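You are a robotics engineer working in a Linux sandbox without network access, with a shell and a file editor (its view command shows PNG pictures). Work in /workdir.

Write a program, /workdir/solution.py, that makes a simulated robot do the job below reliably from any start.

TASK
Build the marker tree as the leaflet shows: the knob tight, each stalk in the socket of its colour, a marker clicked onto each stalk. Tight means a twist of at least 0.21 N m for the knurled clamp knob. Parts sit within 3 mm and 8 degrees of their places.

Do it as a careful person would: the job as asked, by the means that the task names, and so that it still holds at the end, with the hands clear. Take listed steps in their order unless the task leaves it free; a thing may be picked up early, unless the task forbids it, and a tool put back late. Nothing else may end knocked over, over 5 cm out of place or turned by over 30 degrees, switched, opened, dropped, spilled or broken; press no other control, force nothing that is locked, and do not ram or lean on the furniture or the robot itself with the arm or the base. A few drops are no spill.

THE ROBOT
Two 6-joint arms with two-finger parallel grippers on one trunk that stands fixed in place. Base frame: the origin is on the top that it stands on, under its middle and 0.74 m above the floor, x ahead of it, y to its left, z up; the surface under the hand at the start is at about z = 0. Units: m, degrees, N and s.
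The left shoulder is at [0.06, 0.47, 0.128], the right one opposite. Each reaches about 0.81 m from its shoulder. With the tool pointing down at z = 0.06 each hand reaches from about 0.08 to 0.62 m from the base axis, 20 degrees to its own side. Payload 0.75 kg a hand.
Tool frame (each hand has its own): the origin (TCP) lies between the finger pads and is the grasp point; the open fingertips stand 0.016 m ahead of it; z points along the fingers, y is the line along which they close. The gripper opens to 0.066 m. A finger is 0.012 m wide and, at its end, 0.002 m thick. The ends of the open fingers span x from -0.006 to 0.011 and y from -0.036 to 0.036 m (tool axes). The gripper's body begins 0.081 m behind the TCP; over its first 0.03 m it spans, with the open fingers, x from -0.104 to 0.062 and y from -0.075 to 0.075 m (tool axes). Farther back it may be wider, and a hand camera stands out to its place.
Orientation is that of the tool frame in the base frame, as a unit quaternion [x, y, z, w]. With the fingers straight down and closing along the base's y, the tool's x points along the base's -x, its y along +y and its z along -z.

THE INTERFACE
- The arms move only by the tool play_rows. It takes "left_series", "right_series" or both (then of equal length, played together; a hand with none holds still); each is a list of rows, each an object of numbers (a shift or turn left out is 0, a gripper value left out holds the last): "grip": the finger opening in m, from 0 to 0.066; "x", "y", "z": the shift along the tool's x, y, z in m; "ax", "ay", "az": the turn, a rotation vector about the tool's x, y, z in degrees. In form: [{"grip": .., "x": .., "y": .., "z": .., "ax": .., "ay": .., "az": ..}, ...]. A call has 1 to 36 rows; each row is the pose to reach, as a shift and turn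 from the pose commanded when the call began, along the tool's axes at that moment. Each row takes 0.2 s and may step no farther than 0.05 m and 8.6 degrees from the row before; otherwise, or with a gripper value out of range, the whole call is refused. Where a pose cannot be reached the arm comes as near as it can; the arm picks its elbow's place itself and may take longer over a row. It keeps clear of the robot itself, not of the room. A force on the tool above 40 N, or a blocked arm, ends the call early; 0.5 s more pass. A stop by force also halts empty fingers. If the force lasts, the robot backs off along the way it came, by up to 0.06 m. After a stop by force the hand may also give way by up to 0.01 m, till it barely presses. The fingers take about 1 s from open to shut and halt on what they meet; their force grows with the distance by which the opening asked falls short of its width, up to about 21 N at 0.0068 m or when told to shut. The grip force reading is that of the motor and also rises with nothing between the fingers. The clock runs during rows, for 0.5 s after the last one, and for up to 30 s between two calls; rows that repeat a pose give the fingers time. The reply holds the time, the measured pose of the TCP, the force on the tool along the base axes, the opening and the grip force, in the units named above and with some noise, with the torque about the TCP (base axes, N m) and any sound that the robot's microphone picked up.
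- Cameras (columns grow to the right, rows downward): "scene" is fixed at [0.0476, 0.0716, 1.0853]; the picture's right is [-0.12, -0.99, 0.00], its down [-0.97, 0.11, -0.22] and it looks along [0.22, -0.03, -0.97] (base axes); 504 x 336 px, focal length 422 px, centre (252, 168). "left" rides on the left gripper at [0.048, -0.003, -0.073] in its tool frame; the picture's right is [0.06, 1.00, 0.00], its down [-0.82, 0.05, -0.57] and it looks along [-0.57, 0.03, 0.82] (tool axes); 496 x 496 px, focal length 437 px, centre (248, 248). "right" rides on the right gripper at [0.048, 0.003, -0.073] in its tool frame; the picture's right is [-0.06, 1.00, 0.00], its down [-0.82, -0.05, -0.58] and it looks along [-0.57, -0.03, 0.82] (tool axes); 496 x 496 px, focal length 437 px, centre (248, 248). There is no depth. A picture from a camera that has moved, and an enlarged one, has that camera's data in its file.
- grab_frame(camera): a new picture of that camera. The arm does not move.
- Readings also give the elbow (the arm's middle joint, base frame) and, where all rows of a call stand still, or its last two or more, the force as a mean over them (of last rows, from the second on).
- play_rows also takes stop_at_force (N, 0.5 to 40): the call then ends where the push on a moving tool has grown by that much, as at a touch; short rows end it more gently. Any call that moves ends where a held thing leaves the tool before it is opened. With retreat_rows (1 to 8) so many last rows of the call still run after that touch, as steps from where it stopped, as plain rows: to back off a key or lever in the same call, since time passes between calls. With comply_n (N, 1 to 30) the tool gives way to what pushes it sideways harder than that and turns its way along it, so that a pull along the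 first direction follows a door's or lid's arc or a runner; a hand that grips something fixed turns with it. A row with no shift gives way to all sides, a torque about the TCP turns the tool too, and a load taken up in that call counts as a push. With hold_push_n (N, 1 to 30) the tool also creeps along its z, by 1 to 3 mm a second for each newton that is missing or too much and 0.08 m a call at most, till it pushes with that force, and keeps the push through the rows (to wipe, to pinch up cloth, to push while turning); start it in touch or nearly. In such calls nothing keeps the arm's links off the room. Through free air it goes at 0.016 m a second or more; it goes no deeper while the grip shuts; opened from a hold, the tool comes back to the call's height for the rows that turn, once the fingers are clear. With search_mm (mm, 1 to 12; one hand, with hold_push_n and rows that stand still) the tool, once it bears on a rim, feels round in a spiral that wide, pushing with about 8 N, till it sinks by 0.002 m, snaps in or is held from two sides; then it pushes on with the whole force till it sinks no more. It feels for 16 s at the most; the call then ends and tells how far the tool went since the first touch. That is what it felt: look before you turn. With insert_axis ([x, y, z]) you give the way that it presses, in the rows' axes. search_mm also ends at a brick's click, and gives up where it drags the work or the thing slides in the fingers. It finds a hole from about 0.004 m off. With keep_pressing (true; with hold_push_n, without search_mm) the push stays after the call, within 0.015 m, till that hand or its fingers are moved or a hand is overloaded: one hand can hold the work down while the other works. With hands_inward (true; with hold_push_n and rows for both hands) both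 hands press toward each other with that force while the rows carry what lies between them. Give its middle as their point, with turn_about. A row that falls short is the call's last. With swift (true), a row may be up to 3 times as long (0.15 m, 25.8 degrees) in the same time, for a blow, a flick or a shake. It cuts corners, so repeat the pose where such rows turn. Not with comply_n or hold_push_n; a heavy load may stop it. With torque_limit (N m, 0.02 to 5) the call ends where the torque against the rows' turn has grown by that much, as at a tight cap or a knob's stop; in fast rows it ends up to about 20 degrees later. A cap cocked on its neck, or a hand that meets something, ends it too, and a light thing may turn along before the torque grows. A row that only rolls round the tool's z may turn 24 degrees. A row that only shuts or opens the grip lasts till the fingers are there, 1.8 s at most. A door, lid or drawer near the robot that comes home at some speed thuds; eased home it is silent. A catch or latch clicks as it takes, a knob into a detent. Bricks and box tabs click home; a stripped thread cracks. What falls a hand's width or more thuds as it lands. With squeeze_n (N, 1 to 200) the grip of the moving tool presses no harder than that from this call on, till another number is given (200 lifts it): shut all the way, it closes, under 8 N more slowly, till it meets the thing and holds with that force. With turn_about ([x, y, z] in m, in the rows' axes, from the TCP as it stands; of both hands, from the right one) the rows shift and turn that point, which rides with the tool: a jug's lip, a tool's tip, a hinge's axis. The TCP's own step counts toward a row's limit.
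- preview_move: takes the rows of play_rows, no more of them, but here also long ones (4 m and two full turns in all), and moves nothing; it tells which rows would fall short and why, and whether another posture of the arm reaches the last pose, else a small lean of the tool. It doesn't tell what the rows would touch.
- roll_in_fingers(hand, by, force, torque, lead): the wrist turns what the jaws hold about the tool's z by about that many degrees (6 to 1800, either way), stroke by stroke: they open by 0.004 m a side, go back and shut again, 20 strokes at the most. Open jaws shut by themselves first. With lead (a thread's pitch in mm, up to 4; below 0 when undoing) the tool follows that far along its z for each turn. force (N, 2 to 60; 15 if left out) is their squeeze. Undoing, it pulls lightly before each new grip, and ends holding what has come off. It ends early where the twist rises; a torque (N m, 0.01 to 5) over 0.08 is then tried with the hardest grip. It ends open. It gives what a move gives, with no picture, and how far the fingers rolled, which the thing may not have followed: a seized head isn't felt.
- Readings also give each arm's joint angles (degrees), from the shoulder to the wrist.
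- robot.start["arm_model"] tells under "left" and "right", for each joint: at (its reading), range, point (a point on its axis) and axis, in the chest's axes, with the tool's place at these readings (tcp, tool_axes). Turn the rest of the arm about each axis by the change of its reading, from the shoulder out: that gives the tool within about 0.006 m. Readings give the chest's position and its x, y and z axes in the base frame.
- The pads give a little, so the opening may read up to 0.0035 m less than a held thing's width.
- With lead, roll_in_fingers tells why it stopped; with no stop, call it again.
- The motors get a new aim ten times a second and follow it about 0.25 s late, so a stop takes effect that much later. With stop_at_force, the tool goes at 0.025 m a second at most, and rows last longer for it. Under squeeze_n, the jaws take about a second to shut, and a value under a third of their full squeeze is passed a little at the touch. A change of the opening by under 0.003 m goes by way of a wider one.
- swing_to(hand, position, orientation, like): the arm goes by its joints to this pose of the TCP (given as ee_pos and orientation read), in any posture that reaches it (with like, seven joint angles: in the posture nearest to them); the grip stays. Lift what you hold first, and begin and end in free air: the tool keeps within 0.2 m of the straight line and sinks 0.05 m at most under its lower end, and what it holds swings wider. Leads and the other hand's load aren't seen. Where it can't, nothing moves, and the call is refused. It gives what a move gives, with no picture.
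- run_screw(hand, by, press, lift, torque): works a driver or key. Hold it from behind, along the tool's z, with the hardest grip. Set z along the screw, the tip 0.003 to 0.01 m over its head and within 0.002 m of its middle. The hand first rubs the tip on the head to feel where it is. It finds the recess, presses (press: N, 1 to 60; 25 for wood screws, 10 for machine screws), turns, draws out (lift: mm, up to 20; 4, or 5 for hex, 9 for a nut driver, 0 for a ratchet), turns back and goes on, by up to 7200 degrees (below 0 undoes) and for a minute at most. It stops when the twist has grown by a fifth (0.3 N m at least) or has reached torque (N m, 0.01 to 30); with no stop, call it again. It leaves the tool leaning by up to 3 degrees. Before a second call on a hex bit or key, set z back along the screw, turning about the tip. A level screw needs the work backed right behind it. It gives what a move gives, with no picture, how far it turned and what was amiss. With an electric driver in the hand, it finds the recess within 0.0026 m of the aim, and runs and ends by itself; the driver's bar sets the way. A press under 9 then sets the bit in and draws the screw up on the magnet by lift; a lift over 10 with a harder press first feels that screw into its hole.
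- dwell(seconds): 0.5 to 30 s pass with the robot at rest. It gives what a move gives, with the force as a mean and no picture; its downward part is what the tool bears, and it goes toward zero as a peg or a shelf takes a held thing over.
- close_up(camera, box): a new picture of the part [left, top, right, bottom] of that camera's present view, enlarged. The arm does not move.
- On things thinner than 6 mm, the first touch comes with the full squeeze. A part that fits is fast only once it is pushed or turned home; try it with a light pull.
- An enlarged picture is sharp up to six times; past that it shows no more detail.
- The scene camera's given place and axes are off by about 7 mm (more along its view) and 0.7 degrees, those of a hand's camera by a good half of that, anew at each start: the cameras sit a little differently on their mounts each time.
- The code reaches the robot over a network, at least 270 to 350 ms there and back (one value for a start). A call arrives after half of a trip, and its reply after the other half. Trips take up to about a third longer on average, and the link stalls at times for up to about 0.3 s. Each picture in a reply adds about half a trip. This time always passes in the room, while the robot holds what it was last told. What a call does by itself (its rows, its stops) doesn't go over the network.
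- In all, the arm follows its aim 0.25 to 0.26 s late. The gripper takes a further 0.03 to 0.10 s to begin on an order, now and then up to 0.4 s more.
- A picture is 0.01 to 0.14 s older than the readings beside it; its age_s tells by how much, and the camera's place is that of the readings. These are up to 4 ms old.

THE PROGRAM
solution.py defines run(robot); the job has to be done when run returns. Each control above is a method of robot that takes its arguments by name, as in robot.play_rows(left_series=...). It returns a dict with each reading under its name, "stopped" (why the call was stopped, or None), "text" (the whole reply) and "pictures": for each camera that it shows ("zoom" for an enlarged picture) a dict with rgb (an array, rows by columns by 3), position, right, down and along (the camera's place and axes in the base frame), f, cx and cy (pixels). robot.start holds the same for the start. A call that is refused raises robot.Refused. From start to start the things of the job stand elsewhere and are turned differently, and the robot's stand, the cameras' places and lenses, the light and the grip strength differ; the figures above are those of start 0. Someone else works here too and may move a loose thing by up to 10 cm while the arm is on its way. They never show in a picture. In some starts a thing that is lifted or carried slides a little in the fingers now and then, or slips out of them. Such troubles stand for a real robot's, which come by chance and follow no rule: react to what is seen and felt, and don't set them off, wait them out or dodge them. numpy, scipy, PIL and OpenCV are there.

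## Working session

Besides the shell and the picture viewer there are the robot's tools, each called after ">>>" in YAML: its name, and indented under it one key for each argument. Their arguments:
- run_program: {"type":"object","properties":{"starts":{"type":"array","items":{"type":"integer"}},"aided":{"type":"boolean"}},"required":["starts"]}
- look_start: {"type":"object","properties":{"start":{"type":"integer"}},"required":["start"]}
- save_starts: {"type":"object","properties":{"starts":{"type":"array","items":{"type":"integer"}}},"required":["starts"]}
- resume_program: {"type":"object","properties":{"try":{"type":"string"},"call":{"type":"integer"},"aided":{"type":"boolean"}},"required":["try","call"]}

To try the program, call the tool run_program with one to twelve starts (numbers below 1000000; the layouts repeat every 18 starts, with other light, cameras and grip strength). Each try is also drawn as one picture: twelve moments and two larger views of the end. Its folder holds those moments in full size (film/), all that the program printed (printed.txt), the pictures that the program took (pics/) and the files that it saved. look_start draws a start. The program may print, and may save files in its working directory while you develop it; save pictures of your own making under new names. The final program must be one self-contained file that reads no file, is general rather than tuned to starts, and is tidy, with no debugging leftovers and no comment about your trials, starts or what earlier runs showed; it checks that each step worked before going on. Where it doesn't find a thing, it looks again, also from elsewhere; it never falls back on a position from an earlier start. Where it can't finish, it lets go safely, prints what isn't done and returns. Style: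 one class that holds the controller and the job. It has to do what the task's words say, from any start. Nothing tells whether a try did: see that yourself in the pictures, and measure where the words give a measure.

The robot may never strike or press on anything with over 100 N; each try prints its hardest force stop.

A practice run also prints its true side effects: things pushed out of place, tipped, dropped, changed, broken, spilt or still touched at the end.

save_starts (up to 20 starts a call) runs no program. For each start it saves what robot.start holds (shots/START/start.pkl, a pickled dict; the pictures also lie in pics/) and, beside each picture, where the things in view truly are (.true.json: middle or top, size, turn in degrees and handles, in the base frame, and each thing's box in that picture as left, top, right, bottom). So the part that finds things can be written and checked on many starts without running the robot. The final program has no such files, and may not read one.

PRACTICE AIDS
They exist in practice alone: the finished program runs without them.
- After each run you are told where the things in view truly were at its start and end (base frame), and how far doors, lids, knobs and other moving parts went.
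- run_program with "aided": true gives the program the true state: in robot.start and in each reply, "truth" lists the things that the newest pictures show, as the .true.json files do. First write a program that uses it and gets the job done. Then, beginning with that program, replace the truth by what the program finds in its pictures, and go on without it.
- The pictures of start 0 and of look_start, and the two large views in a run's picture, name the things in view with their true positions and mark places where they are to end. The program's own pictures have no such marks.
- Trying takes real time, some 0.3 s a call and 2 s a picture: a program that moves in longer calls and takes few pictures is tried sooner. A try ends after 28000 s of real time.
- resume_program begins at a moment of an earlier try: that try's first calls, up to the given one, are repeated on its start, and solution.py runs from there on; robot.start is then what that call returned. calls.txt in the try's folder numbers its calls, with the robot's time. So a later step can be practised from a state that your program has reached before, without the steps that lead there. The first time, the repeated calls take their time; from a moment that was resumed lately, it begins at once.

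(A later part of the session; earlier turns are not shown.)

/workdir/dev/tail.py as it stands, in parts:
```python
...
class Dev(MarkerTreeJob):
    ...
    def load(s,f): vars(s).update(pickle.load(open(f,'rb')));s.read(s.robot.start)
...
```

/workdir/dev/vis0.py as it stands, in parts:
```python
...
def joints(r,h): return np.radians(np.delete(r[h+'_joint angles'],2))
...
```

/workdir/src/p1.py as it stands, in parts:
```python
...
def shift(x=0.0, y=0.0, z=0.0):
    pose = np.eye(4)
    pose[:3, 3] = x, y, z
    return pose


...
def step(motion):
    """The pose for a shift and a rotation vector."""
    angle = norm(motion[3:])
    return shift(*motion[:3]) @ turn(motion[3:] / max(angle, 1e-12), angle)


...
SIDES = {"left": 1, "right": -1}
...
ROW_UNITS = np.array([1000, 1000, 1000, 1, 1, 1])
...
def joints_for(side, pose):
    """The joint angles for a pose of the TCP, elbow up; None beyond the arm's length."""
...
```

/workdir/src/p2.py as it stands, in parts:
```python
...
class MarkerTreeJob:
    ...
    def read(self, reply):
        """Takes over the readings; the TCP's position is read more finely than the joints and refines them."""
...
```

>>> run_program:
  starts: [0,2,3,4]
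  aided: true

```text
start 0: the program ran to its end; ended at 266 s after 137 calls; force stops 0; side effects: mt knob is still touched; picture: runs/009_start0/film.png
truly, at the start (base frame, m): marker foot middle [0.244, -0.057, 0.038], turned 165.0 degrees; marker cross middle [0.182, 0.268, 0.011], turned 111.0 degrees; thick washer middle [0.368, -0.015, 0.005], turned 161.0 degrees; marker stalk middle [0.394, -0.346, 0.04], turned -64.0 degrees; marker stalk middle [0.35, -0.252, 0.07], turned -64.0 degrees; marker stalk middle [0.417, -0.393, 0.06], turned -64.0 degrees; marker stalk middle [0.372, -0.299, 0.05], turned -64.0 degrees; knurled clamp knob middle [0.399, 0.044, 0.008], turned 118.0 degrees; reflecting marker middle [0.268, -0.174, 0.016], turned 120.0 degrees; reflecting marker middle [0.329, -0.172, 0.016], turned 153.0 degrees; reflecting marker middle [0.433, -0.114, 0.016], turned 125.0 degrees; reflecting marker middle [0.227, -0.249, 0.016], turned 24.0 degrees; marker rack middle [0.354, -0.336, 0.01], turned -64.0 degrees; pencil middle [0.645, 0.375, 0.004], turned -78.0 degrees
truly, at the end (base frame, m): marker foot middle [0.244, -0.057, 0.038], turned 165.0 degrees; marker cross middle [0.251, -0.055, 0.061], turned -17.0 degrees; thick washer middle [0.243, -0.056, 0.065], turned 146.0 degrees; marker stalk middle [0.394, -0.346, 0.04], turned -64.0 degrees; marker stalk middle [0.35, -0.252, 0.07], turned -64.0 degrees; marker stalk middle [0.417, -0.393, 0.06], turned -64.0 degrees; marker stalk middle [0.372, -0.299, 0.05], turned -64.0 degrees; knurled clamp knob middle [0.244, -0.057, 0.083], turned 102.0 degrees; reflecting marker middle [0.268, -0.174, 0.016], turned 120.0 degrees; reflecting marker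 middle [0.329, -0.172, 0.016], turned 153.0 degrees; reflecting marker middle [0.433, -0.114, 0.016], turned 125.0 degrees; reflecting marker middle [0.227, -0.249, 0.016], turned 24.0 degrees; marker rack middle [0.354, -0.336, 0.01], turned -64.0 degrees; leaflet middle [0.581, -0.06, 0.133], turned -92.0 degrees

start 2: the program ran to its end; ended at 179 s after 75 calls; force stops 0; side effects: none; picture: runs/009_start2/film.png
truly, at the start (base frame, m): marker foot middle [0.221, -0.033, 0.038], turned -91.0 degrees; marker cross middle [0.182, 0.232, 0.011], turned 34.0 degrees; thick washer middle [0.373, 0.285, 0.005], turned 5.0 degrees; marker stalk middle [0.264, -0.303, 0.04], turned -105.0 degrees; marker stalk middle [0.291, -0.202, 0.07], turned -105.0 degrees; marker stalk middle [0.25, -0.353, 0.06], turned -105.0 degrees; marker stalk middle [0.278, -0.252, 0.05], turned -105.0 degrees; knurled clamp knob middle [0.436, 0.103, 0.008], turned 33.0 degrees; reflecting marker middle [0.224, -0.126, 0.016], turned 90.0 degrees; reflecting marker middle [0.332, -0.011, 0.016], turned 33.0 degrees; reflecting marker middle [0.384, -0.41, 0.016], turned -37.0 degrees; reflecting marker middle [0.46, -0.106, 0.016], turned 50.0 degrees; marker rack middle [0.239, -0.269, 0.01], turned -105.0 degrees; pencil middle [0.645, 0.475, 0.004], turned -78.0 degrees; tape measure middle [0.625, -0.475, 0.033], turned -70.0 degrees; leaflet middle [0.604, 0.097, 0.133], turned -91.0 degrees
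truly, at the end (base frame, m): marker foot middle [0.221, -0.033, 0.038], turned -91.0 degrees; marker cross middle [0.217, -0.026, 0.061], turned 90.0 degrees; thick washer middle [0.374, 0.287, 0.005], turned 6.0 degrees; marker stalk middle [0.264, -0.303, 0.04], turned -105.0 degrees; marker stalk middle [0.291, -0.202, 0.07], turned -105.0 degrees; marker stalk middle [0.25, -0.353, 0.06], turned -105.0 degrees; marker stalk middle [0.278, -0.252, 0.05], turned -105.0 degrees; knurled clamp knob middle [0.436, 0.103, 0.008], turned 33.0 degrees; reflecting marker middle [0.224, -0.126, 0.016], turned 90.0 degrees; reflecting marker middle [0.332, -0.011, 0.016], turned 33.0 degrees; reflecting marker middle [0.384, -0.41, 0.016], turned -37.0 degrees; reflecting marker middle [0.46, -0.106, 0.016], turned 50.0 degrees; leaflet middle [0.604, 0.097, 0.133], turned -91.0 degrees; pencil middle [0.645, 0.475, 0.004], turned -78.0 degrees; marker rack middle [0.239, -0.269, 0.01], turned -105.0 degrees
Traceback (most recent call last):
  File "solution.py", line 1256, in run
    try: job(d)
         ~~~^^^
  File "solution.py", line 1286, in job
    side,seat=mount(d,'washer','cross',ROUND(shift(z=10)),17,5,'washer')
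              ~~~~~^^^^^^^^^^^^^^^^^^^^^^^^^^^^^^^^^^^^^^^^^^^^^^^^^^^^^
  File "solution.py", line 1267, in mount
    d.take(name,p);tr(d,key);d.say('open',d.arms[side].opening,between(inv(p.grip),d.belief.frames[name].local))
    ~~~~~~^^^^^^^^
  File "solution.py", line 1176, in take
    self.confirm(side, name)
    ~~~~~~~~~~~~^^^^^^^^^^^^
  File "solution.py", line 1154, in confirm
    raise Failed(f"the {name} is not where it was")
<run_path>.Failed: the washer is not where it was

start 3: the program ran to its end; ended at 189 s after 80 calls; force stops 0; side effects: none; picture: runs/009_start3/film.png
truly, at the start (base frame, m): marker foot middle [0.192, -0.022, 0.038], turned -141.0 degrees; marker cross middle [0.381, 0.212, 0.011], turned 177.0 degrees; thick washer middle [0.388, -0.215, 0.005], turned 114.0 degrees; marker stalk middle [0.21, -0.32, 0.04], turned -83.0 degrees; marker stalk middle [0.197, -0.217, 0.07], turned -83.0 degrees; marker stalk middle [0.217, -0.372, 0.06], turned -83.0 degrees; marker stalk middle [0.203, -0.269, 0.05], turned -83.0 degrees; knurled clamp knob middle [0.344, -0.024, 0.008], turned 82.0 degrees; reflecting marker middle [0.292, -0.184, 0.016], turned 146.0 degrees; reflecting marker middle [0.468, -0.337, 0.016], turned 40.0 degrees; reflecting marker middle [0.282, -0.329, 0.016], turned 139.0 degrees; reflecting marker middle [0.355, -0.315, 0.016], turned 118.0 degrees; pencil middle [0.645, 0.425, 0.004], turned -78.0 degrees; marker rack middle [0.174, -0.299, 0.01], turned -83.0 degrees
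truly, at the end (base frame, m): marker foot middle [0.192, -0.022, 0.038], turned -141.0 degrees; marker cross middle [0.185, -0.02, 0.061], turned 130.0 degrees; thick washer middle [0.388, -0.215, 0.005], turned 114.0 degrees; marker stalk middle [0.21, -0.32, 0.04], turned -83.0 degrees; marker stalk middle [0.197, -0.217, 0.07], turned -83.0 degrees; marker stalk middle [0.217, -0.372, 0.06], turned -83.0 degrees; marker stalk middle [0.203, -0.269, 0.05], turned -83.0 degrees; reflecting marker middle [0.292, -0.184, 0.016], turned 146.0 degrees; reflecting marker middle [0.468, -0.337, 0.016], turned 40.0 degrees; reflecting marker middle [0.282, -0.329, 0.016], turned 139.0 degrees; reflecting marker middle [0.355, -0.315, 0.016], turned 118.0 degrees; marker rack middle [0.174, -0.299, 0.01], turned -83.0 degrees; leaflet middle [0.62, -0.012, 0.133], turned -89.0 degrees
Traceback (most recent call last):
  File "solution.py", line 1256, in run
    try: job(d)
         ~~~^^^
  File "solution.py", line 1286, in job
    side,seat=mount(d,'washer','cross',ROUND(shift(z=10)),17,5,'washer')
              ~~~~~^^^^^^^^^^^^^^^^^^^^^^^^^^^^^^^^^^^^^^^^^^^^^^^^^^^^^
  File "solution.py", line 1266, in mount
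    p=d.plan(name,goals,**kw);side=p.side;d.say('PLAN',name,side,p.cost,between(np.eye(4),p.grip))
                                   ^^^^^^
AttributeError: 'NoneType' object has no attribute 'side'

start 4: the program ran to its end; ended at 143 s after 43 calls; force stops 1, the hardest at 47 N; side effects: none; picture: runs/009_start4/film.png
truly, at the start (base frame, m): marker foot middle [0.159, 0.019, 0.038], turned -98.0 degrees; marker cross middle [0.331, 0.385, 0.011], turned -41.0 degrees; thick washer middle [0.316, 0.042, 0.005], turned -128.0 degrees; marker stalk middle [0.273, -0.236, 0.04], turned -89.0 degrees; marker stalk middle [0.27, -0.132, 0.07], turned -89.0 degrees; marker stalk middle [0.274, -0.287, 0.06], turned -89.0 degrees; marker stalk middle [0.271, -0.184, 0.05], turned -89.0 degrees; knurled clamp knob middle [0.269, -0.048, 0.008], turned -35.0 degrees; reflecting marker middle [0.326, 0.145, 0.016], turned 38.0 degrees; reflecting marker middle [0.39, 0.093, 0.016], turned -8.0 degrees; reflecting marker middle [0.352, -0.084, 0.016], turned 124.0 degrees; reflecting marker middle [0.109, -0.135, 0.016], turned -119.0 degrees; leaflet middle [0.553, 0.015, 0.133], turned -90.0 degrees; marker rack middle [0.239, -0.21, 0.01], turned -89.0 degrees; tape measure middle [0.575, -0.425, 0.033], turned -70.0 degrees
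truly, at the end (base frame, m): marker foot middle [0.159, 0.019, 0.038], turned -98.0 degrees; marker cross middle [0.331, 0.385, 0.011], turned -41.0 degrees; thick washer middle [0.316, 0.042, 0.005], turned -128.0 degrees; marker stalk middle [0.273, -0.236, 0.04], turned -89.0 degrees; marker stalk middle [0.27, -0.132, 0.07], turned -89.0 degrees; marker stalk middle [0.274, -0.287, 0.06], turned -89.0 degrees; marker stalk middle [0.271, -0.184, 0.05], turned -89.0 degrees; knurled clamp knob middle [0.269, -0.048, 0.008], turned -35.0 degrees; reflecting marker middle [0.326, 0.145, 0.016], turned 38.0 degrees; reflecting marker middle [0.39, 0.093, 0.016], turned -8.0 degrees; reflecting marker middle [0.352, -0.084, 0.016], turned 124.0 degrees; reflecting marker middle [0.109, -0.135, 0.016], turned -119.0 degrees; pencil middle [0.595, 0.525, 0.004], turned -78.0 degrees; front plate middle [0.285, -0.91, 0.019], turned -90.0 degrees; plate rest middle [0.285, -0.91, 0.007], turned -90.0 degrees; tape measure middle [0.575, -0.425, 0.033], turned -70.0 degrees
Traceback (most recent call last):
  File "solution.py", line 1256, in run
    try: job(d)
         ~~~^^^
  File "solution.py", line 1283, in job
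    side,seat=mount(d,'cross','foot',seats,27,5,'cross')
              ~~~~~^^^^^^^^^^^^^^^^^^^^^^^^^^^^^^^^^^^^^
  File "solution.py", line 1267, in mount
    d.take(name,p);tr(d,key);d.say('open',d.arms[side].opening,between(inv(p.grip),d.belief.frames[name].local))
    ~~~~~~^^^^^^^^
  File "solution.py", line 1165, in take
    self.settle(side, self.place(name) @ plan.grip, tolerance=1)
    ~~~~~~~~~~~^^^^^^^^^^^^^^^^^^^^^^^^^^^^^^^^^^^^^^^^^^^^^^^^^
  File "solution.py", line 910, in settle
    self.nudge(side, 0.85 * self.travel_for(side, point, miss))
    ~~~~~~~~~~^^^^^^^^^^^^^^^^^^^^^^^^^^^^^^^^^^^^^^^^^^^^^^^^^
  File "solution.py", line 885, in nudge
    self.play(side, [start + travel * (i + 1) / rows for i in range(rows)])
    ~~~~~~~~~^^^^^^^^^^^^^^^^^^^^^^^^^^^^^^^^^^^^^^^^^^^^^^^^^^^^^^^^^^^^^^
  File "solution.py", line 831, in play
    raise Failed("the arm was stopped: " + stopped)
<run_path>.Failed: the arm was stopped: stopped in row 1 (left hand): the force on the tool passed its limit at 47 N (the readings are from after the stop); the commanded pose is now the measured one
```

```bash
cd /workdir; sed -n '/MARK surveyed/,$p' runs/009_start0/dev.txt | cut -c1-190 | grep -v 'joints allow' | head -120
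```

```text
[31 t98 r168] MARK surveyed
[32 t104 r172] move l 1 q [69.7 42.3 46.4  1.4 93.9  7.1] err [ 0.18  0.3  -0.47  0.02  0.3   0.27] [-1.5 -1.  -0.4]
[33 t104 r174]   see l foot True sup 0.90 chi 20 [-0.3  1.2  3.4  0.2  0.   0.3] [256.6 -52.6   1.1]
[34 t104 r175] yaw -14.478157862564263
[34 t104 r175] TRUTH marker foot [244. -57.  38.] y165.0 t0;
[34 t104 r175] PLAN cross left 2.9059767683790767 [ -30.5   -0.    18.1 -180.     0.     0. ]
[36 t110 r180] move l 1 q [ 57.2 -10.7 123.6   1.1  70.5 -13.3] err [ 0.27 -0.45 -0.04 -0.03  0.3   0.24] [-1.4  0.   2.4]
[37 t110 r182]   see l cross True sup 0.83 chi 4 [-1.9 -0.3  0.3 -0.   0.1  0. ] [196.4 268.7  -0.3]
[38 t113 r184] move l 1 q [ 57.2  -3.  131.1   1.2  55.1 -13.3] err [-0.32 -0.31 -0.1   0.11 -0.06 -0.75] [ 1.7 -0.5  1.9]
[39 t113 r185]   see l cross True sup 0.83 chi 3 [-0.9 -0.1  0.9 -0.   0.1  0. ] [196.4 268.7  -0.2]
[40 t116 r188] move l 3 q [ 57.2   1.3 133.3   1.2  48.5 -13.3] err [-0.34  0.14 -0.22  0.01 -0.21 -0.59] [ 2.4 -0.8  0.1]
[42 t118 r191]   see l cross True sup 0.90 chi 1 [ 0.2 -0.3  0.2  0.   0.   0. ] [196.5 268.7  -0.2]
[44 t123 r197] move l 6 q [ 57.2  -2.8 131.3   0.9  54.9 -12.7] err [ 0.06  0.19  0.41 -0.26 -0.06  0.25] [-1.2  2.6 -2.5]
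[45 t123 r198]   see l cross True sup 0.96 chi 2 [ 0.8 -0.1  0.8 -0.1 -0.3  0.5] [195.3 272.4  26.3]
[45 t123 r198] TRUTH marker cross [181. 271.  37.] y112.0 t1;
[45 t123 r198] open 17.5 [-0.4 -0.2  1.1  0.1 -0.   0.1]
[46 t130 r207] move l 1 q [  71.9   41.6   44.7    1.3   96.2 -125.1] err [ 0.07  0.65 -0.16 -0.1   0.12  0.06] [-0.3 -0.2 -5.3]
[47 t130 r209]   see l cross True sup 0.88 chi 1 [ 0.  -0.   0.2 -0.1 -0.2  0. ] [255.8 -52.5 112.3]
[47 t130 r209]   see l foot True sup 0.97 chi 2 [-0.9  0.8  0.2  0.1 -0.   0. ] [256.8 -52.5   1.1]
[48 t133 r213] move l 3 q [  71.9   41.5   51.2    1.3   90.1 -125.1] err [-0.02  0.41  0.6  -0.01 -0.27 -0.13] [-0.3  1.6 -6.9]
[49 t133 r214]   see l cross True sup 0.85 chi 0 [ 0.  -0.   0.1 -0.1 -0.1  0. ] [256.1 -50.6  77.9]
[49 t133 r214]   see l foot True sup 1.00 chi 5 [-0.4  0.4 -0.3  0.3 -0.2 -0. ] [256.8 -52.6   1. ]
[50 t136 r216] move l 1 q [  72.1   41.8   51.7    1.1   89.5 -124.9] err [-0.15  0.03  0.15 -0.05 -0.19  0.11] [ 1.5  0.4 -1.1]
[54 t139 r222]   see l cross True sup 0.85 chi 0 [ 0.  -0.   0.1 -0.  -0.1 -0. ] [256.4 -52.6  80.6]
[54 t139 r222]   see l foot True sup 0.98 chi 4 [-0.1  0.3  0.   0.1 -0.   0. ] [256.8 -52.6   1. ]
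[54 t139 r222] STATE lined [ 0.  -0.4 30.5 -0.2 -0.1  0.1] F [0.8, -0.3, -4.4] open 17.5
[54 t139 r222] TRUTH marker foot [244. -57.  38.] y165.0 t0; marker cross [251. -54.  90.] y-15.0 t1;
[54 t139 r222] MARK cross_lined
[55 t141 r226] STATE down 8 [ 1.  -2.9 28.1 -0.8 -0.3  0.1] F [0.3, -1.2, 1.0] open 17.5
[56 t143 r228] STATE down 8 [ 0.5 -2.4 18.9 -0.7 -0.3  0.1] F [0.9, -1.3, 1.6] open 17.5
[57 t144 r230] STATE down 4 [ 0.2 -2.3 14.4 -0.7 -0.3  0.1] F [1.2, -1.8, 0.3] open 17.5
[58 t146 r232] STATE down 5 [ 0.4 -2.7 10.5 -0.8 -0.3  0.1] F [1.4, -4.3, 6.2] open 17.5
[59 t147 r235] STATE down 5 [ 0.4 -2.8  8.2 -0.8 -0.5 -0. ] F [1.1, -4.0, 7.8] open 17.5
[60 t148 r237] STATE down 4 [ 0.6 -2.8  6.1 -1.  -0.5  0. ] F [1.1, -2.4, 5.9] open 17.5
[61 t148 r238] TRUTH marker foot [244. -57.  38.] y165.0 t0; marker cross [249. -56.  72.] y-15.0 t10;
[63 t154 r243] move l 5 q [  72.1   41.    49.7    1.4   91.3 -124.8] err [0.05 0.01 0.06 0.01 0.13 0.01] [-0.7  0.5 -0.3]
[64 t154 r245]   see l foot True sup 0.90 chi 0 [ 0.1  0.1  0.2  0.  -0.   0. ] [256.8 -52.6   1. ]
[64 t154 r246]   see l cross True sup 0.94 chi 1 [ 0.  -0.2  0.4  0.1 -0.  -1.4] [256.6 -52.7  50.3]
[64 t154 r246] TRUTH marker foot [244. -57.  38.] y165.0 t0; marker cross [251. -55.  61.] y-17.0 t0;
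[64 t154 r246] MARK cross
[64 t154 r247] PLAN washer left 5.07432471067529 [ -0.5   0.5  19.7  63.5 153.3  -8.4]
[66 t165 r257] move l 3 q [57.7 31.7 67.  -2.1 69.6 11.3] err [-0.14 -0.17  0.16 -0.2  -0.21  0.05] [1.7 1.  0.8]
[67 t165 r259]   see l washer True sup 0.76 chi 1 [-0.2 -0.7  0.6 -0.1 -0.  -0. ] [381.9  -9.   -0.1]
[68 t168 r262] move l 1 q [57.4 38.6 68.1 -2.5 61.4 11.6] err [-0.   -0.16  0.26  0.01 -0.25  0.03] [-0.1  0.2  0.3]
[69 t168 r263]   see l washer True sup 0.80 chi 2 [-0.2  0.   0.7 -0.  -0.   0. ] [381.9  -9.   -0.1]
[70 t171 r266] move l 3 q [57.2 42.1 67.3 -2.6 58.7 11.6] err [ 0.12 -0.12  0.06 -0.12  0.11  0.  ] [-0.9 -0.1  0.8]
[71 t171 r267]   see l washer True sup 0.90 chi 1 [-0.1 -0.2  0.2  0.  -0.   0. ] [381.9  -9.   -0.1]
[73 t177 r274] move l 6 q [57.4 40.1 65.1 -2.5 63.  11.3] err [ 0.04  0.24  0.16 -0.05 -0.41 -0.09] [-0.  -0.4 -3. ]
[74 t177 r276]   see l washer True sup 0.65 chi 3 [ 1.5 -0.8 -0.4 -0.5 -0.6  0. ] [382.9 -10.6  24.5]
[74 t177 r276] TRUTH thick washer [369. -15.  30.] y161.0 t0;
[74 t177 r276] open 26.700000000000003 [ 1.8 -1.2 -2.  -0.6 -0.5  0.2]
[75 t181 r282] move l 3 q [70.4 32.4 61.1 -1.4 75.2  7.5] err [ 0.33  0.09  0.1  -0.06  0.08  0.05] [-2.9 -0.4 -1.5]
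[76 t181 r284]   see l washer True sup 0.70 chi 0 [ 0.  -0.  -0.  -0.1 -0.1  0. ] [253.4 -53.1 115.9]
[76 t181 r284]   see l cross True sup 0.84 chi 3 [ 0.7  0.6 -0.2 -0.1 -0.1  0. ] [256.7 -52.7  50.2]
[77 t185 r289] move l 3 q [70.3 33.2 66.1 -1.5 69.4  7.7] err [ 0.03 -0.05 -0.03 -0.11  0.03 -0.04] [0.  0.  0.6]
[78 t185 r290]   see l washer True sup 0.78 chi 0 [-0.   0.  -0.  -0.  -0.1 -0. ] [256.8 -52.6  85.8]
[78 t185 r291]   see l cross True sup 0.93 chi 3 [ 0.4 -0.   0.5 -0.1  0.  -0. ] [256.8 -52.7  50.3]
[79 t188 r295] move l 1 q [70.2 33.4 66.5 -1.4 68.7  7.6] err [-0.01  0.07 -0.37 -0.01  0.26 -0.14] [ 0.3 -0.6  1.3]
[87 t196 r307]   see l washer True sup 0.86 chi 0 [-0.   0.  -0.  -0.1 -0.1  0. ] [256.7 -53.4  79.5]
[87 t196 r307]   see l cross True sup 0.93 chi 4 [-0.3  0.2 -0.1  0.   0.  -0. ] [256.8 -52.7  50.3]
[95 t204 r321]   see l washer True sup 0.90 chi 0 [-0.  0.  0. -0. -0. -0.] [257.4 -53.   78. ]
[95 t204 r321]   see l cross True sup 0.92 chi 4 [ 0.3  0.2  0.   0.   0.  -0. ] [256.8 -52.7  50.3]
[97 t207 r327]   see l washer True sup 0.85 chi 0 [-0.  0.  0. -0. -0. -0.] [256.6 -52.9  80.4]
[97 t207 r327]   see l cross True sup 0.91 chi 3 [-0.3 -0.1 -0.  -0.   0.  -0. ] [256.8 -52.7  50.3]
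[97 t207 r327] STATE lined [ 0.3 -0.2 20.1 -0.3 -0.1 -0. ] F [3.7, -10.7, -0.4] open 26.7
[97 t207 r327] TRUTH marker foot [244. -57.  38.] y165.0 t0; thick washer [243. -56.  86.] y145.0 t1;
[97 t207 r327] MARK washer_lined
[98 t210 r331] STATE down 8 [-0.  -0.1 15.9 -0.5 -0.2 -0.1] F [0.3, -0.8, 2.7] open 26.7
[99 t212 r334] STATE down 8 [ 0.6 -0.5  7.8 -0.5 -0.2 -0.1] F [0.7, -0.7, 2.4] open 26.7
[100 t213 r336] STATE down 6 [ 0.6 -0.4  1.3 -0.5 -0.2 -0.1] F [0.1, -0.7, 1.6] open 26.7
[101 t213 r338] TRUTH marker foot [244. -57.  38.] y165.0 t0; thick washer [243. -56.  67.] y145.0 t0;
[103 t218 r344] move l 5 q [70.3 30.  67.9 -1.2 70.6  7.5] err [-0.14 -0.03  0.21  0.06 -0.15  0.04] [ 0.9  0.7 -0.8]
[104 t218 r346]   see l cross True sup 0.91 chi 1 [-0.1 -0.1 -0.1  0.   0.1 -0. ] [256.8 -52.7  50.3]
[104 t218 r346]   see l washer True sup 0.63 chi 3 [-0.4  0.1 -0.4 -0.2 -0.3  0. ] [256.4 -52.5  59.9]
[104 t218 r346] TRUTH marker foot [244. -57.  38.] y165.0 t0; thick washer [243. -56.  65.] y146.0 t0;
[104 t218 r346] MARK washer
[104 t218 r346] PLAN knob left 3.0699259809159907 [ -0.    0.   19.   68.9 166.3  -0. ]
[106 t225 r353] move l 1 q [49.9 43.7 43.8  1.2 95.3  2.6] err [-0.4   0.25 -0.44  0.08  0.31 -0.08] [ 2.9  2.  -0.1]
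[107 t225 r354]   see l knob True sup 1.00 chi 11 [-1.2 -1.8  0.8 -0.1  0.1  0. ] [412.1  50.4   0.2]
[108 t228 r357] move l 1 q [50.1 45.1 54.5  1.4 83.1  2.7] err [-0.14  0.13 -0.42 -0.06  0.5  -0.15] [1.1 1.  1. ]
[109 t228 r358]   see l knob True sup 1.00 chi 4 [-0.8  0.   0.6  0.  -0.  -0. ] [412.1  50.3   0.2]
[110 t231 r361] move l 3 q [50.2 46.6 57.5  1.3 78.6  2.8] err [-0.15 -0.02  0.42 -0.   -0.35  0.08] [ 0.6  1.5 -1.9]
[118 t238 r369]   see l knob True sup 1.00 chi 4 [ 0.4 -0.4  0.3  0.   0.   0. ] [412.1  50.3   0.2]
[120 t244 r376] move l 6 q [50.1 44.9 55.1  1.3 82.9  2.9] err [ 0.03  0.13 -0.07  0.11 -0.03 -0.01] [-0.3 -0.6 -0.9]
[121 t244 r377]   see l knob True sup 0.94 chi 1 [ 0.5 -0.1  0.3  0.3  0.1  0.1] [412.8  50.1  27.6]
[121 t244 r377] TRUTH knurled clamp knob [399.  44.  35.] y118.0 t0;
[121 t244 r377] open 28.2 [ 1.5 -1.1 -0.6  0.3  0.1 -0.1]
[122 t248 r384] move l 1 q [ 69.5  47.3  33.6   1.3 101.4   6.5] err [ 0.21  0.55 -0.72  0.2   0.3   0.03] [-2.2 -1.8 -1.6]
[123 t248 r386]   see l knob True sup 0.99 chi 0 [-0.  -0.   0.  -0.1 -0.1  0. ] [254.2 -54.7 116. ]
[123 t248 r386]   see l cross True sup 0.85 chi 6 [ 1.3  0.5 -0.5  0.1 -0.1 -0.2] [257.  -52.9  50.1]
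[124 t251 r391] move l 3 q [69.4 46.3 41.7  1.2 94.4  6.2] err [ 0.25  0.1   0.46  0.02 -0.52  0.13] [-2.2 -1.1 -3.4]
[125 t251 r393]   see l knob True sup 0.98 chi 0 [-0.  0.  0.  0. -0.  0.] [254.7 -53.9  81.8]
[125 t251 r393]   see l cross True sup 0.86 chi 0 [0.1 0.1 0.  0.  0.  0. ] [257.  -52.9  50.1]
[126 t254 r398] move l 1 q [69.4 46.3 42.7  1.2 93.4  6.2] err [ 0.09 -0.02 -0.1   0.08 -0.31 -0.09] [-0.6 -1.8  0.7]
[134 t262 r413]   see l knob True sup 0.99 chi 0 [-0.  0.  0.  0.  0. -0.] [257.5 -52.8  79.4]
[134 t262 r413]   see l cross True sup 0.91 chi 2 [ 0.2  0.1 -0.2  0.   0.   0. ] [257.  -52.9  50.1]
[134 t262 r413] STATE lined [ 0.2  0.  10.4  0.1 -0.4 -0.2] F [3.5, -7.8, 0.2] open 28.2
[134 t262 r413] TRUTH marker foot [244. -57.  38.] y165.0 t0; knurled clamp knob [244. -56.  87.] y102.0 t1;
[134 t262 r413] MARK knob_lined
[135 t264 r417] STATE down 4 [-0.5  0.2 10.2  0.1 -0.2 -0.2] F [2.1, -6.6, 1.6] open 28.2
[136 t265 r419] STATE down 3 [ 0.1  0.3  6.6  0.1 -0.2 -0.1] F [3.1, -6.8, 1.2] open 28.2
[137 t265 r420] TRUTH marker foot [244. -57.  38.] y165.0 t0; knurled clamp knob [244. -57.  83.] y102.0 t0;
[137 t265 r420] MARK knob_on
[137 t265 r421] left offsets [-0.  -1.7  1.5 -1.2 -2.8  2.3] sag [ 0.    0.12 -0.18  0.22 -0.06  0.  ] cam [-1.9  2.   1.8  0.1 -0.   0. ] lag [ 0.    0.17  0.03 -0.02 -0.09 -0.07 -0.03 -0.2
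[137 t265 r421] right offsets [-0.1  1.5 -1.7 -2.  -0.6  2.9] sag [ 0.   -0.06 -0.06  0.11 -0.07  0.  ] cam [-0.9  0.4 -6.   0.3 -0.3 -0.2] lag [ 0.01  0.04  0.09  0.02 -0.02 -0.04  0.02 -0.
[137 t265 r421] foot:[257.1 -52.8   0.9] cross:[257.  -52.9  50.1] washer:[256.7 -52.7  59.7] knob:[257.1 -52.5  75.8] rack:[ 371.1 -333.    -0.2] leaflet:[497.4 -48.6  10.7] red:[ 412.1 -34
```

```bash
cd /workdir; sed -n '/MARK surveyed/,/Traceback/p' runs/009_start4/dev.txt | cut -c1-190;  sed -n '/MARK cross$/,/Traceback/p' runs/009_start2/dev.txt | cut -c1-190; tail -1 runs/009_start3/dev.txt
```

```text
[31 t118 r186] MARK surveyed
[32 t124 r191] move l 1 q [ 79.8  39.5  54.   -3.4 105.    0. ] err [ 0.25  0.4  -0.91 -0.21  0.23  0.05] [-0.9 -2.7  0.7]
[33 t124 r193]   see l foot True sup 0.81 chi 14 [ 3.1  0.9  1.   0.2 -0.  -0.1] [157.2  18.7   1. ]
[34 t124 r195] yaw -9.113208168356737
[34 t124 r195] TRUTH marker foot [159.  19.  38.] y-98.0 t0;
[34 t124 r195] PLAN cross left 2.8440458516530525 [   0.    30.5   18.1 -127.3  127.3    0. ]
[36 t133 r201] move l 1 q [ 12.6  -8.1 121.9  -2.7  65.2  61.7] err [-0.22 -0.26  0.2   0.13 -0.08 -0.14] [-0.6  0.9  0.4]
[37 t133 r203]   see l cross True sup 0.76 chi 14 [-2.9 -3.6  1.7 -0.1  0.1  0.1] [322.7 389.5   0. ]
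[38 t136 r205] move l 1 q [ 12.9  -1.2 130.1  -2.7  50.1  62. ] err [-0.35 -0.29  0.21  0.08 -0.2   0.07] [0.  1.6 0.6]
[39 t136 r206]   see l cross True sup 0.70 chi 0 [ 0.2 -0.1 -0.2 -0.   0.  -0. ] [322.6 389.5  -0. ]
[40 t139 r209] move l 3 q [ 13.    3.1 132.2  -2.7  43.6  62. ] err [ 0.04 -0.57 -0.53 -0.11  0.72  0.09] [ 2.4 -0.4  4.8]
[43 t143 r212] play_rows stopped in row 1 (left hand): the force on the tool passed its limit at 47 N (the readings are from after the stop); the commanded pose is now the measured one stops
[43 t143 r212] Traceback (most recent call last):
[63 t157 r244] MARK cross
[63 t157 r245] PLAN washer left 5.332096572826338 [  2.2  -1.3  18.2  46.6 173.9  -0. ]
[65 t165 r252] move l 1 q [ 29.4   4.8 106.1   3.   69.    3.5] err [-0.06 -0.17  0.   -0.03 -0.01  0.12] [0.3 0.4 1.1]
[66 t165 r253]   see l washer True sup 0.89 chi 1 [ 0.3 -0.7  0.4 -0.  -0.   0. ] [373.9 290.   -0.4]
[67 t168 r256] move l 1 q [ 29.7  10.7 112.8   2.9  56.1   3.8] err [ 0.03  0.11  0.17  0.1  -0.04  0.21] [-1.2  0.1 -1.4]
[68 t168 r257]   see l washer True sup 0.72 chi 2 [ 0.6 -0.1 -0.6 -0.   0.   0. ] [374.  290.1  -0.4]
[69 t171 r260] move l 3 q [ 29.6  14.2 114.6   2.9  50.7   3.7] err [-0.03  0.24 -0.5  -0.01  0.35  0.06] [ 1.5 -0.7  0.5]
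[72 t173 r264]   see l washer True sup 0.76 chi 1 [ 0.   0.1  0.3 -0.  -0.   0. ] [374.  290.1  -0.4]
[74 t178 r270] move l 6 q [ 29.6  10.8 113.2   2.9  55.6   3.8] err [ 0.01 -0.3   0.08 -0.19 -0.12  0.19] [0.5 0.3 1.5]
[75 t178 r272]   see l washer False sup 0.18 chi 0 [ 0.  0.  0. -0. -0. -0.] [374.8 290.5  29.1]
[75 t178 r272] Traceback (most recent call last):
[80 t188 r280] foot:[191.7 -20.9   0.6] cross:[191.5 -20.7  49.8] washer:[ 387.6 -215.    -0. ] knob:[344.5 -23.3  -0.4] rack:[ 173.7 -298.5   -0.4] leaflet:[524.1 -10.5   8.2] red:[ 209.7 -320.3    5.7] yellow:[ 203.3 -268.7    5.7] blue:[ 216.1 -371.9    5.7] green:[ 196.8 -217.1    5.6] first marker:[ 468.6 -338.6    0.5] second marker:[ 355.5 -315.8    0.1] third marker:[ 282.4 -329.7   -0.8] fourth marker:[ 291.5 -183.7    0.3]
```

```bash
cd /workdir; export OMP_NUM_THREADS=1 OPENBLAS_NUM_THREADS=1; cat > dev/t11.py <<'E'
exec(open('/workdir/dev/t0.py').read())
def aims(run):
    L=pickle.load(open(glob.glob(f'/workdir/runs/{run}*')[0]+'/log.pkl','rb'));j=MarkerTreeJob(SimpleNamespace(start=L[0][2]));cmd={};out=[]
    for n,(c,kw,r) in enumerate(L):
        if 'left_ee_pos' in r: j.read(r)
        if c=='swing_to':
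            T=shift(*np.multiply(kw['position'],1000));T[:3,:3]=Rotation.from_quat(kw['orientation']).as_matrix();cmd[kw['hand']]=T
        for s in SIDES:
            if s+'_series' in kw and s in cmd:
                A=[cmd[s]@step(np.array([row.get(k,0) for k in ('x','y','z','ax','ay','az')])*ROW_UNITS) for row in kw[s+'_series']]
                cmd[s]=A[-1];out.append((n,s,[joints_for(s,a) for a in A],j.arms[s].joints.copy(),r))
    return out
if __name__=='__main__':
    np.set_printoptions(precision=2,floatmode='fixed',sign=' ');prev={}
    for n,s,A,q,r in aims(sys.argv[1]):
        if s in prev and int(sys.argv[2])<=n<=int(sys.argv[3]):
            a0,q0=prev[s];print(n,s[0],'%2d'%len(A),'da',A[-1]-a0,'dq',q-q0,'q-a',q-A[-1])
        prev[s]=A[-1],q
E
python3 dev/t11.py 009_start0 49 60; python3 dev/t11.py 009_start0 79 100;  python3 dev/t11.py 009_start0 110 136; sed -n '1,/MARK surveyed/p' runs/009_start0/dev.txt | grep -v move | cut -c1-130 | grep -E 'foot|left|right'
```

```text
50 l  5 da [ 0.16  0.22  0.39 -0.26 -0.50  0.19] dq [ 0.02 -0.08  0.03 -0.29 -0.48  0.40] q-a [-0.12  1.42  0.63 -0.08 -0.14  0.04]
51 l  1 da [ 0.39 -0.66 -0.00 -0.00  0.00  0.00] dq [ 0.07 -0.00  0.20 -0.01 -0.10  0.00] q-a [-0.44  2.07  0.83 -0.09 -0.24  0.04]
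52 l  1 da [ 0.00 -0.00 -0.53  0.00  0.37  0.00] dq [ 0.03 -0.08  0.10  0.01  0.25  0.00] q-a [-0.41  1.99  1.45 -0.08 -0.37  0.04]
53 l  1 da [ 0.00  0.00 -0.31  0.20 -0.26  0.00] dq [ 0.06 -0.03 -0.40  0.09 -0.04  0.00] q-a [-0.35  1.96  1.36 -0.20 -0.15  0.04]
55 l  4 da [ 0.00  1.33  1.61  0.00 -1.40  0.00] dq [ 0.01  0.07  0.37  0.10 -1.12  0.00] q-a [-0.34  0.71  0.12 -0.09  0.13  0.04]
56 l  4 da [ 0.00  0.18  1.21 -0.00 -1.39  0.00] dq [ 0.02  0.16  1.45  0.01 -1.48  0.00] q-a [-0.32  0.69  0.36 -0.09  0.04  0.04]
57 l  2 da [-0.00  0.11  0.57  0.00 -0.68 -0.00] dq [ 0.01  0.09  0.71  0.00 -0.78  0.00] q-a [-0.31  0.66  0.51 -0.08 -0.06  0.04]
58 l  3 da [ 0.00  0.16  0.68  0.00 -0.83  0.00] dq [ 0.00  0.16  0.47  0.00 -0.71  0.00] q-a [-0.30  0.66  0.30 -0.08  0.07  0.04]
59 l  3 da [ 0.00  0.17  0.65 -0.00 -0.82  0.00] dq [ 0.05 -0.03  0.52 -0.12 -0.62  0.00] q-a [-0.25  0.46  0.17 -0.20  0.27  0.04]
60 l  2 da [ 0.00  0.14  0.51  0.00 -0.65  0.00] dq [-0.02 -0.03  0.49 -0.01 -0.59  0.00] q-a [-0.27  0.29  0.14 -0.21  0.33  0.04]
79 l  5 da [-0.09  0.25  0.46  0.12 -0.68 -0.10] dq [-0.12  0.36  0.11  0.23 -0.46 -0.20] q-a [ 0.06  1.31  0.26 -0.05  0.33 -0.17]
80 l  1 da [ 0.00 -0.00  0.40  0.00 -0.17  0.00] dq [-0.02  0.01  0.43  0.09 -0.27  0.00] q-a [ 0.04  1.32  0.30  0.04  0.22 -0.17]
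81 l  1 da [ 0.00 -0.77  0.00 -0.00 -0.00 -0.00] dq [ 0.01 -0.04  0.05  0.10  0.32  0.00] q-a [ 0.05  2.06  0.35  0.14  0.54 -0.17]
82 l  1 da [ 0.00  0.00 -0.59 -0.09 -0.17  0.00] dq [-0.02 -0.02 -0.00  0.09 -0.39  0.00] q-a [ 0.03  2.03  0.94  0.33  0.31 -0.17]
83 l  1 da [ 0.00  0.00  0.00 -0.14 -0.06 -0.00] dq [ 0.02 -0.01 -0.25 -0.60  0.06  0.00] q-a [ 0.05  2.02  0.69 -0.13  0.43 -0.17]
84 l  1 da [ 0.00  0.00  0.00  0.34  0.33 -0.00] dq [-0.03 -0.01 -0.05  0.19  0.05  0.00] q-a [ 0.02  2.01  0.64 -0.27  0.15 -0.17]
85 l  1 da [ 0.00  0.00 -0.00  0.24  0.00  0.00] dq [ 0.02 -0.02 -0.03  0.21  0.08  0.00] q-a [ 0.04  1.99  0.61 -0.31  0.23 -0.17]
86 l  1 da [ 0.00  0.00  0.63 -0.00 -0.29  0.00] dq [-0.01 -0.03  0.53  0.10 -0.70  0.00] q-a [ 0.03  1.96  0.51 -0.21 -0.18 -0.17]
88 l  1 da [ 0.00 -0.00 -0.59  0.00  0.66 -0.00] dq [-0.01 -0.09 -0.26  0.40  0.99  0.00] q-a [ 0.03  1.87  0.84  0.19  0.16 -0.17]
89 l  1 da [ 0.00  1.36  0.00 -0.34 -0.48  0.00] dq [ 0.01  0.28 -0.25 -0.29 -0.19  0.00] q-a [ 0.04  0.79  0.60  0.24  0.45 -0.17]
90 l  1 da [ 0.00  0.00  0.00 -0.12  0.00  0.00] dq [-0.01  0.04 -0.05 -0.00 -0.02  0.00] q-a [ 0.03  0.84  0.55  0.36  0.43 -0.17]
91 l  1 da [ 0.00  0.06  0.00 -0.09 -0.00 -0.00] dq [-0.01  0.03 -0.06 -0.00  0.02  0.00] q-a [ 0.02  0.81  0.49  0.45  0.45 -0.17]
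92 l  1 da [ 0.00  0.09 -0.00 -0.08  0.00 -0.00] dq [-0.00  0.09 -0.00 -0.30  0.01  0.00] q-a [ 0.02  0.81  0.49  0.23  0.46 -0.17]
93 l  1 da [ 0.00  0.01  0.00  0.18  0.00  0.00] dq [-0.02  0.01 -0.01 -0.01 -0.01  0.00] q-a [ 0.01  0.82  0.49  0.05  0.45 -0.17]
94 l  1 da [ 0.00 -1.49  0.58  0.22 -0.00  0.00] dq [ 0.00 -0.07  0.34  0.10 -0.38  0.00] q-a [ 0.01  2.23  0.24 -0.07  0.06 -0.17]
96 l  1 da [ 0.00 -0.22  0.00  0.05  0.35  0.00] dq [-0.00 -0.34  0.15  0.10 -0.03  0.00] q-a [ 0.01  2.11  0.39 -0.02 -0.31 -0.17]
98 l  4 da [-0.00  1.59  0.98  0.00 -1.48 -0.00] dq [ 0.01 -0.04  0.92  0.00 -1.07  0.00] q-a [ 0.02  0.48  0.33 -0.01  0.10 -0.17]
99 l  4 da [ 0.00  0.36  0.94  0.00 -1.30 -0.00] dq [-0.04  0.51  0.69 -0.01 -1.22  0.00] q-a [-0.01  0.63  0.07 -0.02  0.18 -0.17]
100 l  3 da [ 0.00  0.29  0.67  0.00 -0.96 -0.00] dq [-0.01  0.34  0.67 -0.00 -0.96  0.00] q-a [-0.02  0.68  0.07 -0.02  0.18 -0.17]
110 l  7 da [ 0.10  1.41  3.16 -0.06 -4.63  0.10] dq [ 0.06  1.29  3.92 -0.01 -5.38  0.30] q-a [-0.18  1.41  0.80 -0.12 -0.17 -0.02]
111 l  1 da [-0.00  0.00 -0.47 -0.00  0.32 -0.00] dq [ 0.01 -0.00 -0.01  0.01  0.09  0.00] q-a [-0.17  1.40  1.26 -0.12 -0.40 -0.02]
112 l  1 da [-0.00  0.00 -0.32  0.00  0.17 -0.00] dq [ 0.01  0.03 -0.63  0.00  0.61  0.00] q-a [-0.16  1.44  0.94 -0.11  0.03 -0.02]
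113 l  1 da [ 0.00  0.00  0.00  0.00 -0.18  0.00] dq [ 0.02 -0.02 -0.11 -0.03  0.10  0.00] q-a [-0.14  1.41  0.83 -0.14  0.31 -0.02]
114 l  1 da [ 0.00  0.00  0.00 -0.00 -0.01 -0.00] dq [ 0.01  0.03 -0.19  0.01  0.09  0.00] q-a [-0.12  1.45  0.64 -0.14  0.41 -0.02]
115 l  1 da [ 0.00  0.00  0.67 -0.00 -0.42  0.00] dq [ 0.01 -0.05  0.07  0.00 -0.55  0.00] q-a [-0.12  1.40  0.05 -0.13  0.28 -0.02]
116 l  1 da [-0.00  0.00  0.42  0.00 -0.04 -0.00] dq [-0.00 -0.19  1.22 -0.00 -0.88  0.00] q-a [-0.12  1.21  0.85 -0.14 -0.56 -0.02]
117 l  1 da [ 0.00 -0.00 -0.59 -0.00  0.49  0.00] dq [-0.02 -0.00  0.00 -0.01  0.51  0.00] q-a [-0.14  1.21  1.44 -0.14 -0.55 -0.02]
119 l  2 da [ 0.00  0.00  0.00  0.00  0.00  0.00] dq [ 0.02  0.01 -0.60  0.01  0.49  0.00] q-a [-0.12  1.22  0.84 -0.14 -0.06 -0.02]
120 l 10 da [-0.06 -1.72 -2.22 -0.02  3.98  0.07] dq [ 0.03 -1.39 -2.68  0.11  4.12  0.00] q-a [-0.04  1.55  0.39 -0.01  0.08 -0.09]
122 l 10 da [ 19.46   2.38 -21.49   0.03  18.48   3.56] dq [ 19.64   2.82 -22.14   0.11  18.82   3.60] q-a [ 0.14  1.99 -0.26  0.08  0.42 -0.06]
124 l  7 da [-0.15 -1.01  8.14 -0.19 -7.04 -0.30] dq [-0.07 -1.36  9.22 -0.33 -7.81 -0.20] q-a [ 0.22  1.64  0.82 -0.06 -0.35  0.05]
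126 l  5 da [-0.08 -0.08  0.98  0.04 -0.91 -0.01] dq [-0.18 -0.18  0.51  0.11 -0.80 -0.20] q-a [ 0.12  1.54  0.35  0.01 -0.23 -0.15]
127 l  1 da [ 0.00 -0.00  0.00 -0.29  0.23  0.00] dq [-0.01  0.00  0.20 -0.30  0.50  0.00] q-a [ 0.11  1.54  0.56 -0.00  0.04 -0.15]
128 l  1 da [ 0.00 -0.00  0.00  0.04 -0.02  0.00] dq [ 0.02 -0.01  0.00 -0.09  0.01  0.00] q-a [ 0.13  1.53  0.56 -0.14  0.07 -0.15]
129 l  1 da [ 0.00  0.00  0.00  0.04 -0.26 -0.00] dq [ 0.00 -0.00 -0.01  0.00 -0.01  0.00] q-a [ 0.13  1.53  0.55 -0.17  0.32 -0.15]
130 l  1 da [ 0.00  0.00  0.00  0.03 -0.25 -0.00] dq [-0.03 -0.03  0.18  0.19 -0.81  0.00] q-a [ 0.10  1.50  0.73 -0.02 -0.24 -0.15]
131 l  1 da [ 0.00  0.00  0.00 -0.09  0.06 -0.00] dq [ 0.00  0.00  0.00  0.00  0.00  0.00] q-a [ 0.10  1.50  0.73  0.07 -0.29 -0.15]
132 l  1 da [ 0.00  0.00  0.00 -0.05  0.30 -0.00] dq [ 0.01 -0.03  0.05 -0.20  0.22  0.00] q-a [ 0.11  1.47  0.78 -0.07 -0.37 -0.15]
133 l  1 da [ 0.00  0.00  0.00  0.13  0.07  0.00] dq [-0.00 -0.03  0.06 -0.00 -0.02  0.00] q-a [ 0.11  1.43  0.84 -0.20 -0.47 -0.15]
135 l  2 da [ 0.00  0.00  0.76  0.00 -0.52  0.00] dq [ 0.01 -0.02  0.07  0.10  0.08  0.00] q-a [ 0.11  1.42  0.16 -0.10  0.14 -0.15]
136 l  2 da [ 0.00 -0.00  0.57  0.00 -0.57  0.00] dq [-0.06 -0.02  0.72  0.02 -0.77  0.00] q-a [ 0.06  1.39  0.30 -0.08 -0.06 -0.15]
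[14 t9 r55]   find s foot True [259.9 -48.4  -0. ] tilt 0 sup 0.93
[16 t49 r108]   see r right True sup 0.83 chi 6 [-3.4  1.1  5.1 -0.3 -0.4 -0.1] [ 205.4 -130.4  253.5]
[16 t49 r108]   see r foot True sup 0.88 chi 2 [-26.3  -8.5  -4.1  -0.9   2.1  -1.3] [253.6 -54.4   0. ]
[18 t56 r120]   see r right True sup 0.88 chi 1 [-0.   0.   0.1 -0.1 -0.3  0. ] [ 284.5 -104.3  183.2]
[18 t56 r120]   see r foot True sup 0.82 chi 8 [ 2.2 -1.7 -0.   0.  -0.8 -0.2] [256.2 -52.8   0.3]
[20 t63 r127]   see r right True sup 0.82 chi 0 [-0.  0.  0. -0. -0. -0.] [199.6 -48.4 181.4]
[20 t63 r127]   see r foot True sup 0.91 chi 3 [-0.2 -0.3 -1.3 -0.   0.3 -0.1] [257.3 -52.7   0.3]
[22 t68 r134]   see r right False sup 0.79 chi 0 [-0.  0.  0. -0.  0. -0.] [ 185.3 -326.4  224.1]
[22 t68 r134]   see r foot True sup 0.97 chi 8 [-2.   2.   1.   0.   0.3  0.3] [256.  -52.1   0.5]
[25 t80 r145]   see l left True sup 0.91 chi 3 [ 2.7  1.8 -0.1 -0.3 -0.4 -0.1] [231.2  39.8 254.6]
[25 t80 r146]   see l foot True sup 0.90 chi 2 [-20.9  12.   -9.6   2.3   2.6  -1.5] [256.1 -52.2   0.8]
[27 t86 r153]   see l left True sup 0.96 chi 1 [-0.  -0.   0.1 -0.1 -0.2 -0. ] [201.1 -35.6 182.6]
[27 t86 r153]   see l foot True sup 0.89 chi 5 [ 1.  -1.   3.8 -0.5 -0.2 -0.2] [256.1 -52.6   0.9]
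[29 t93 r160]   see l left True sup 0.98 chi 0 [-0.  -0.   0.  -0.  -0.1 -0. ] [283.5  -0.4 181.5]
[29 t93 r160]   see l foot True sup 0.82 chi 1 [-0.6  0.   0.3  0.1 -0.  -0.5] [256.  -52.5   1. ]
[31 t98 r167]   see l left True sup 0.95 chi 0 [-0. -0.  0. -0. -0. -0.] [185.8 325.7 225.4]
```

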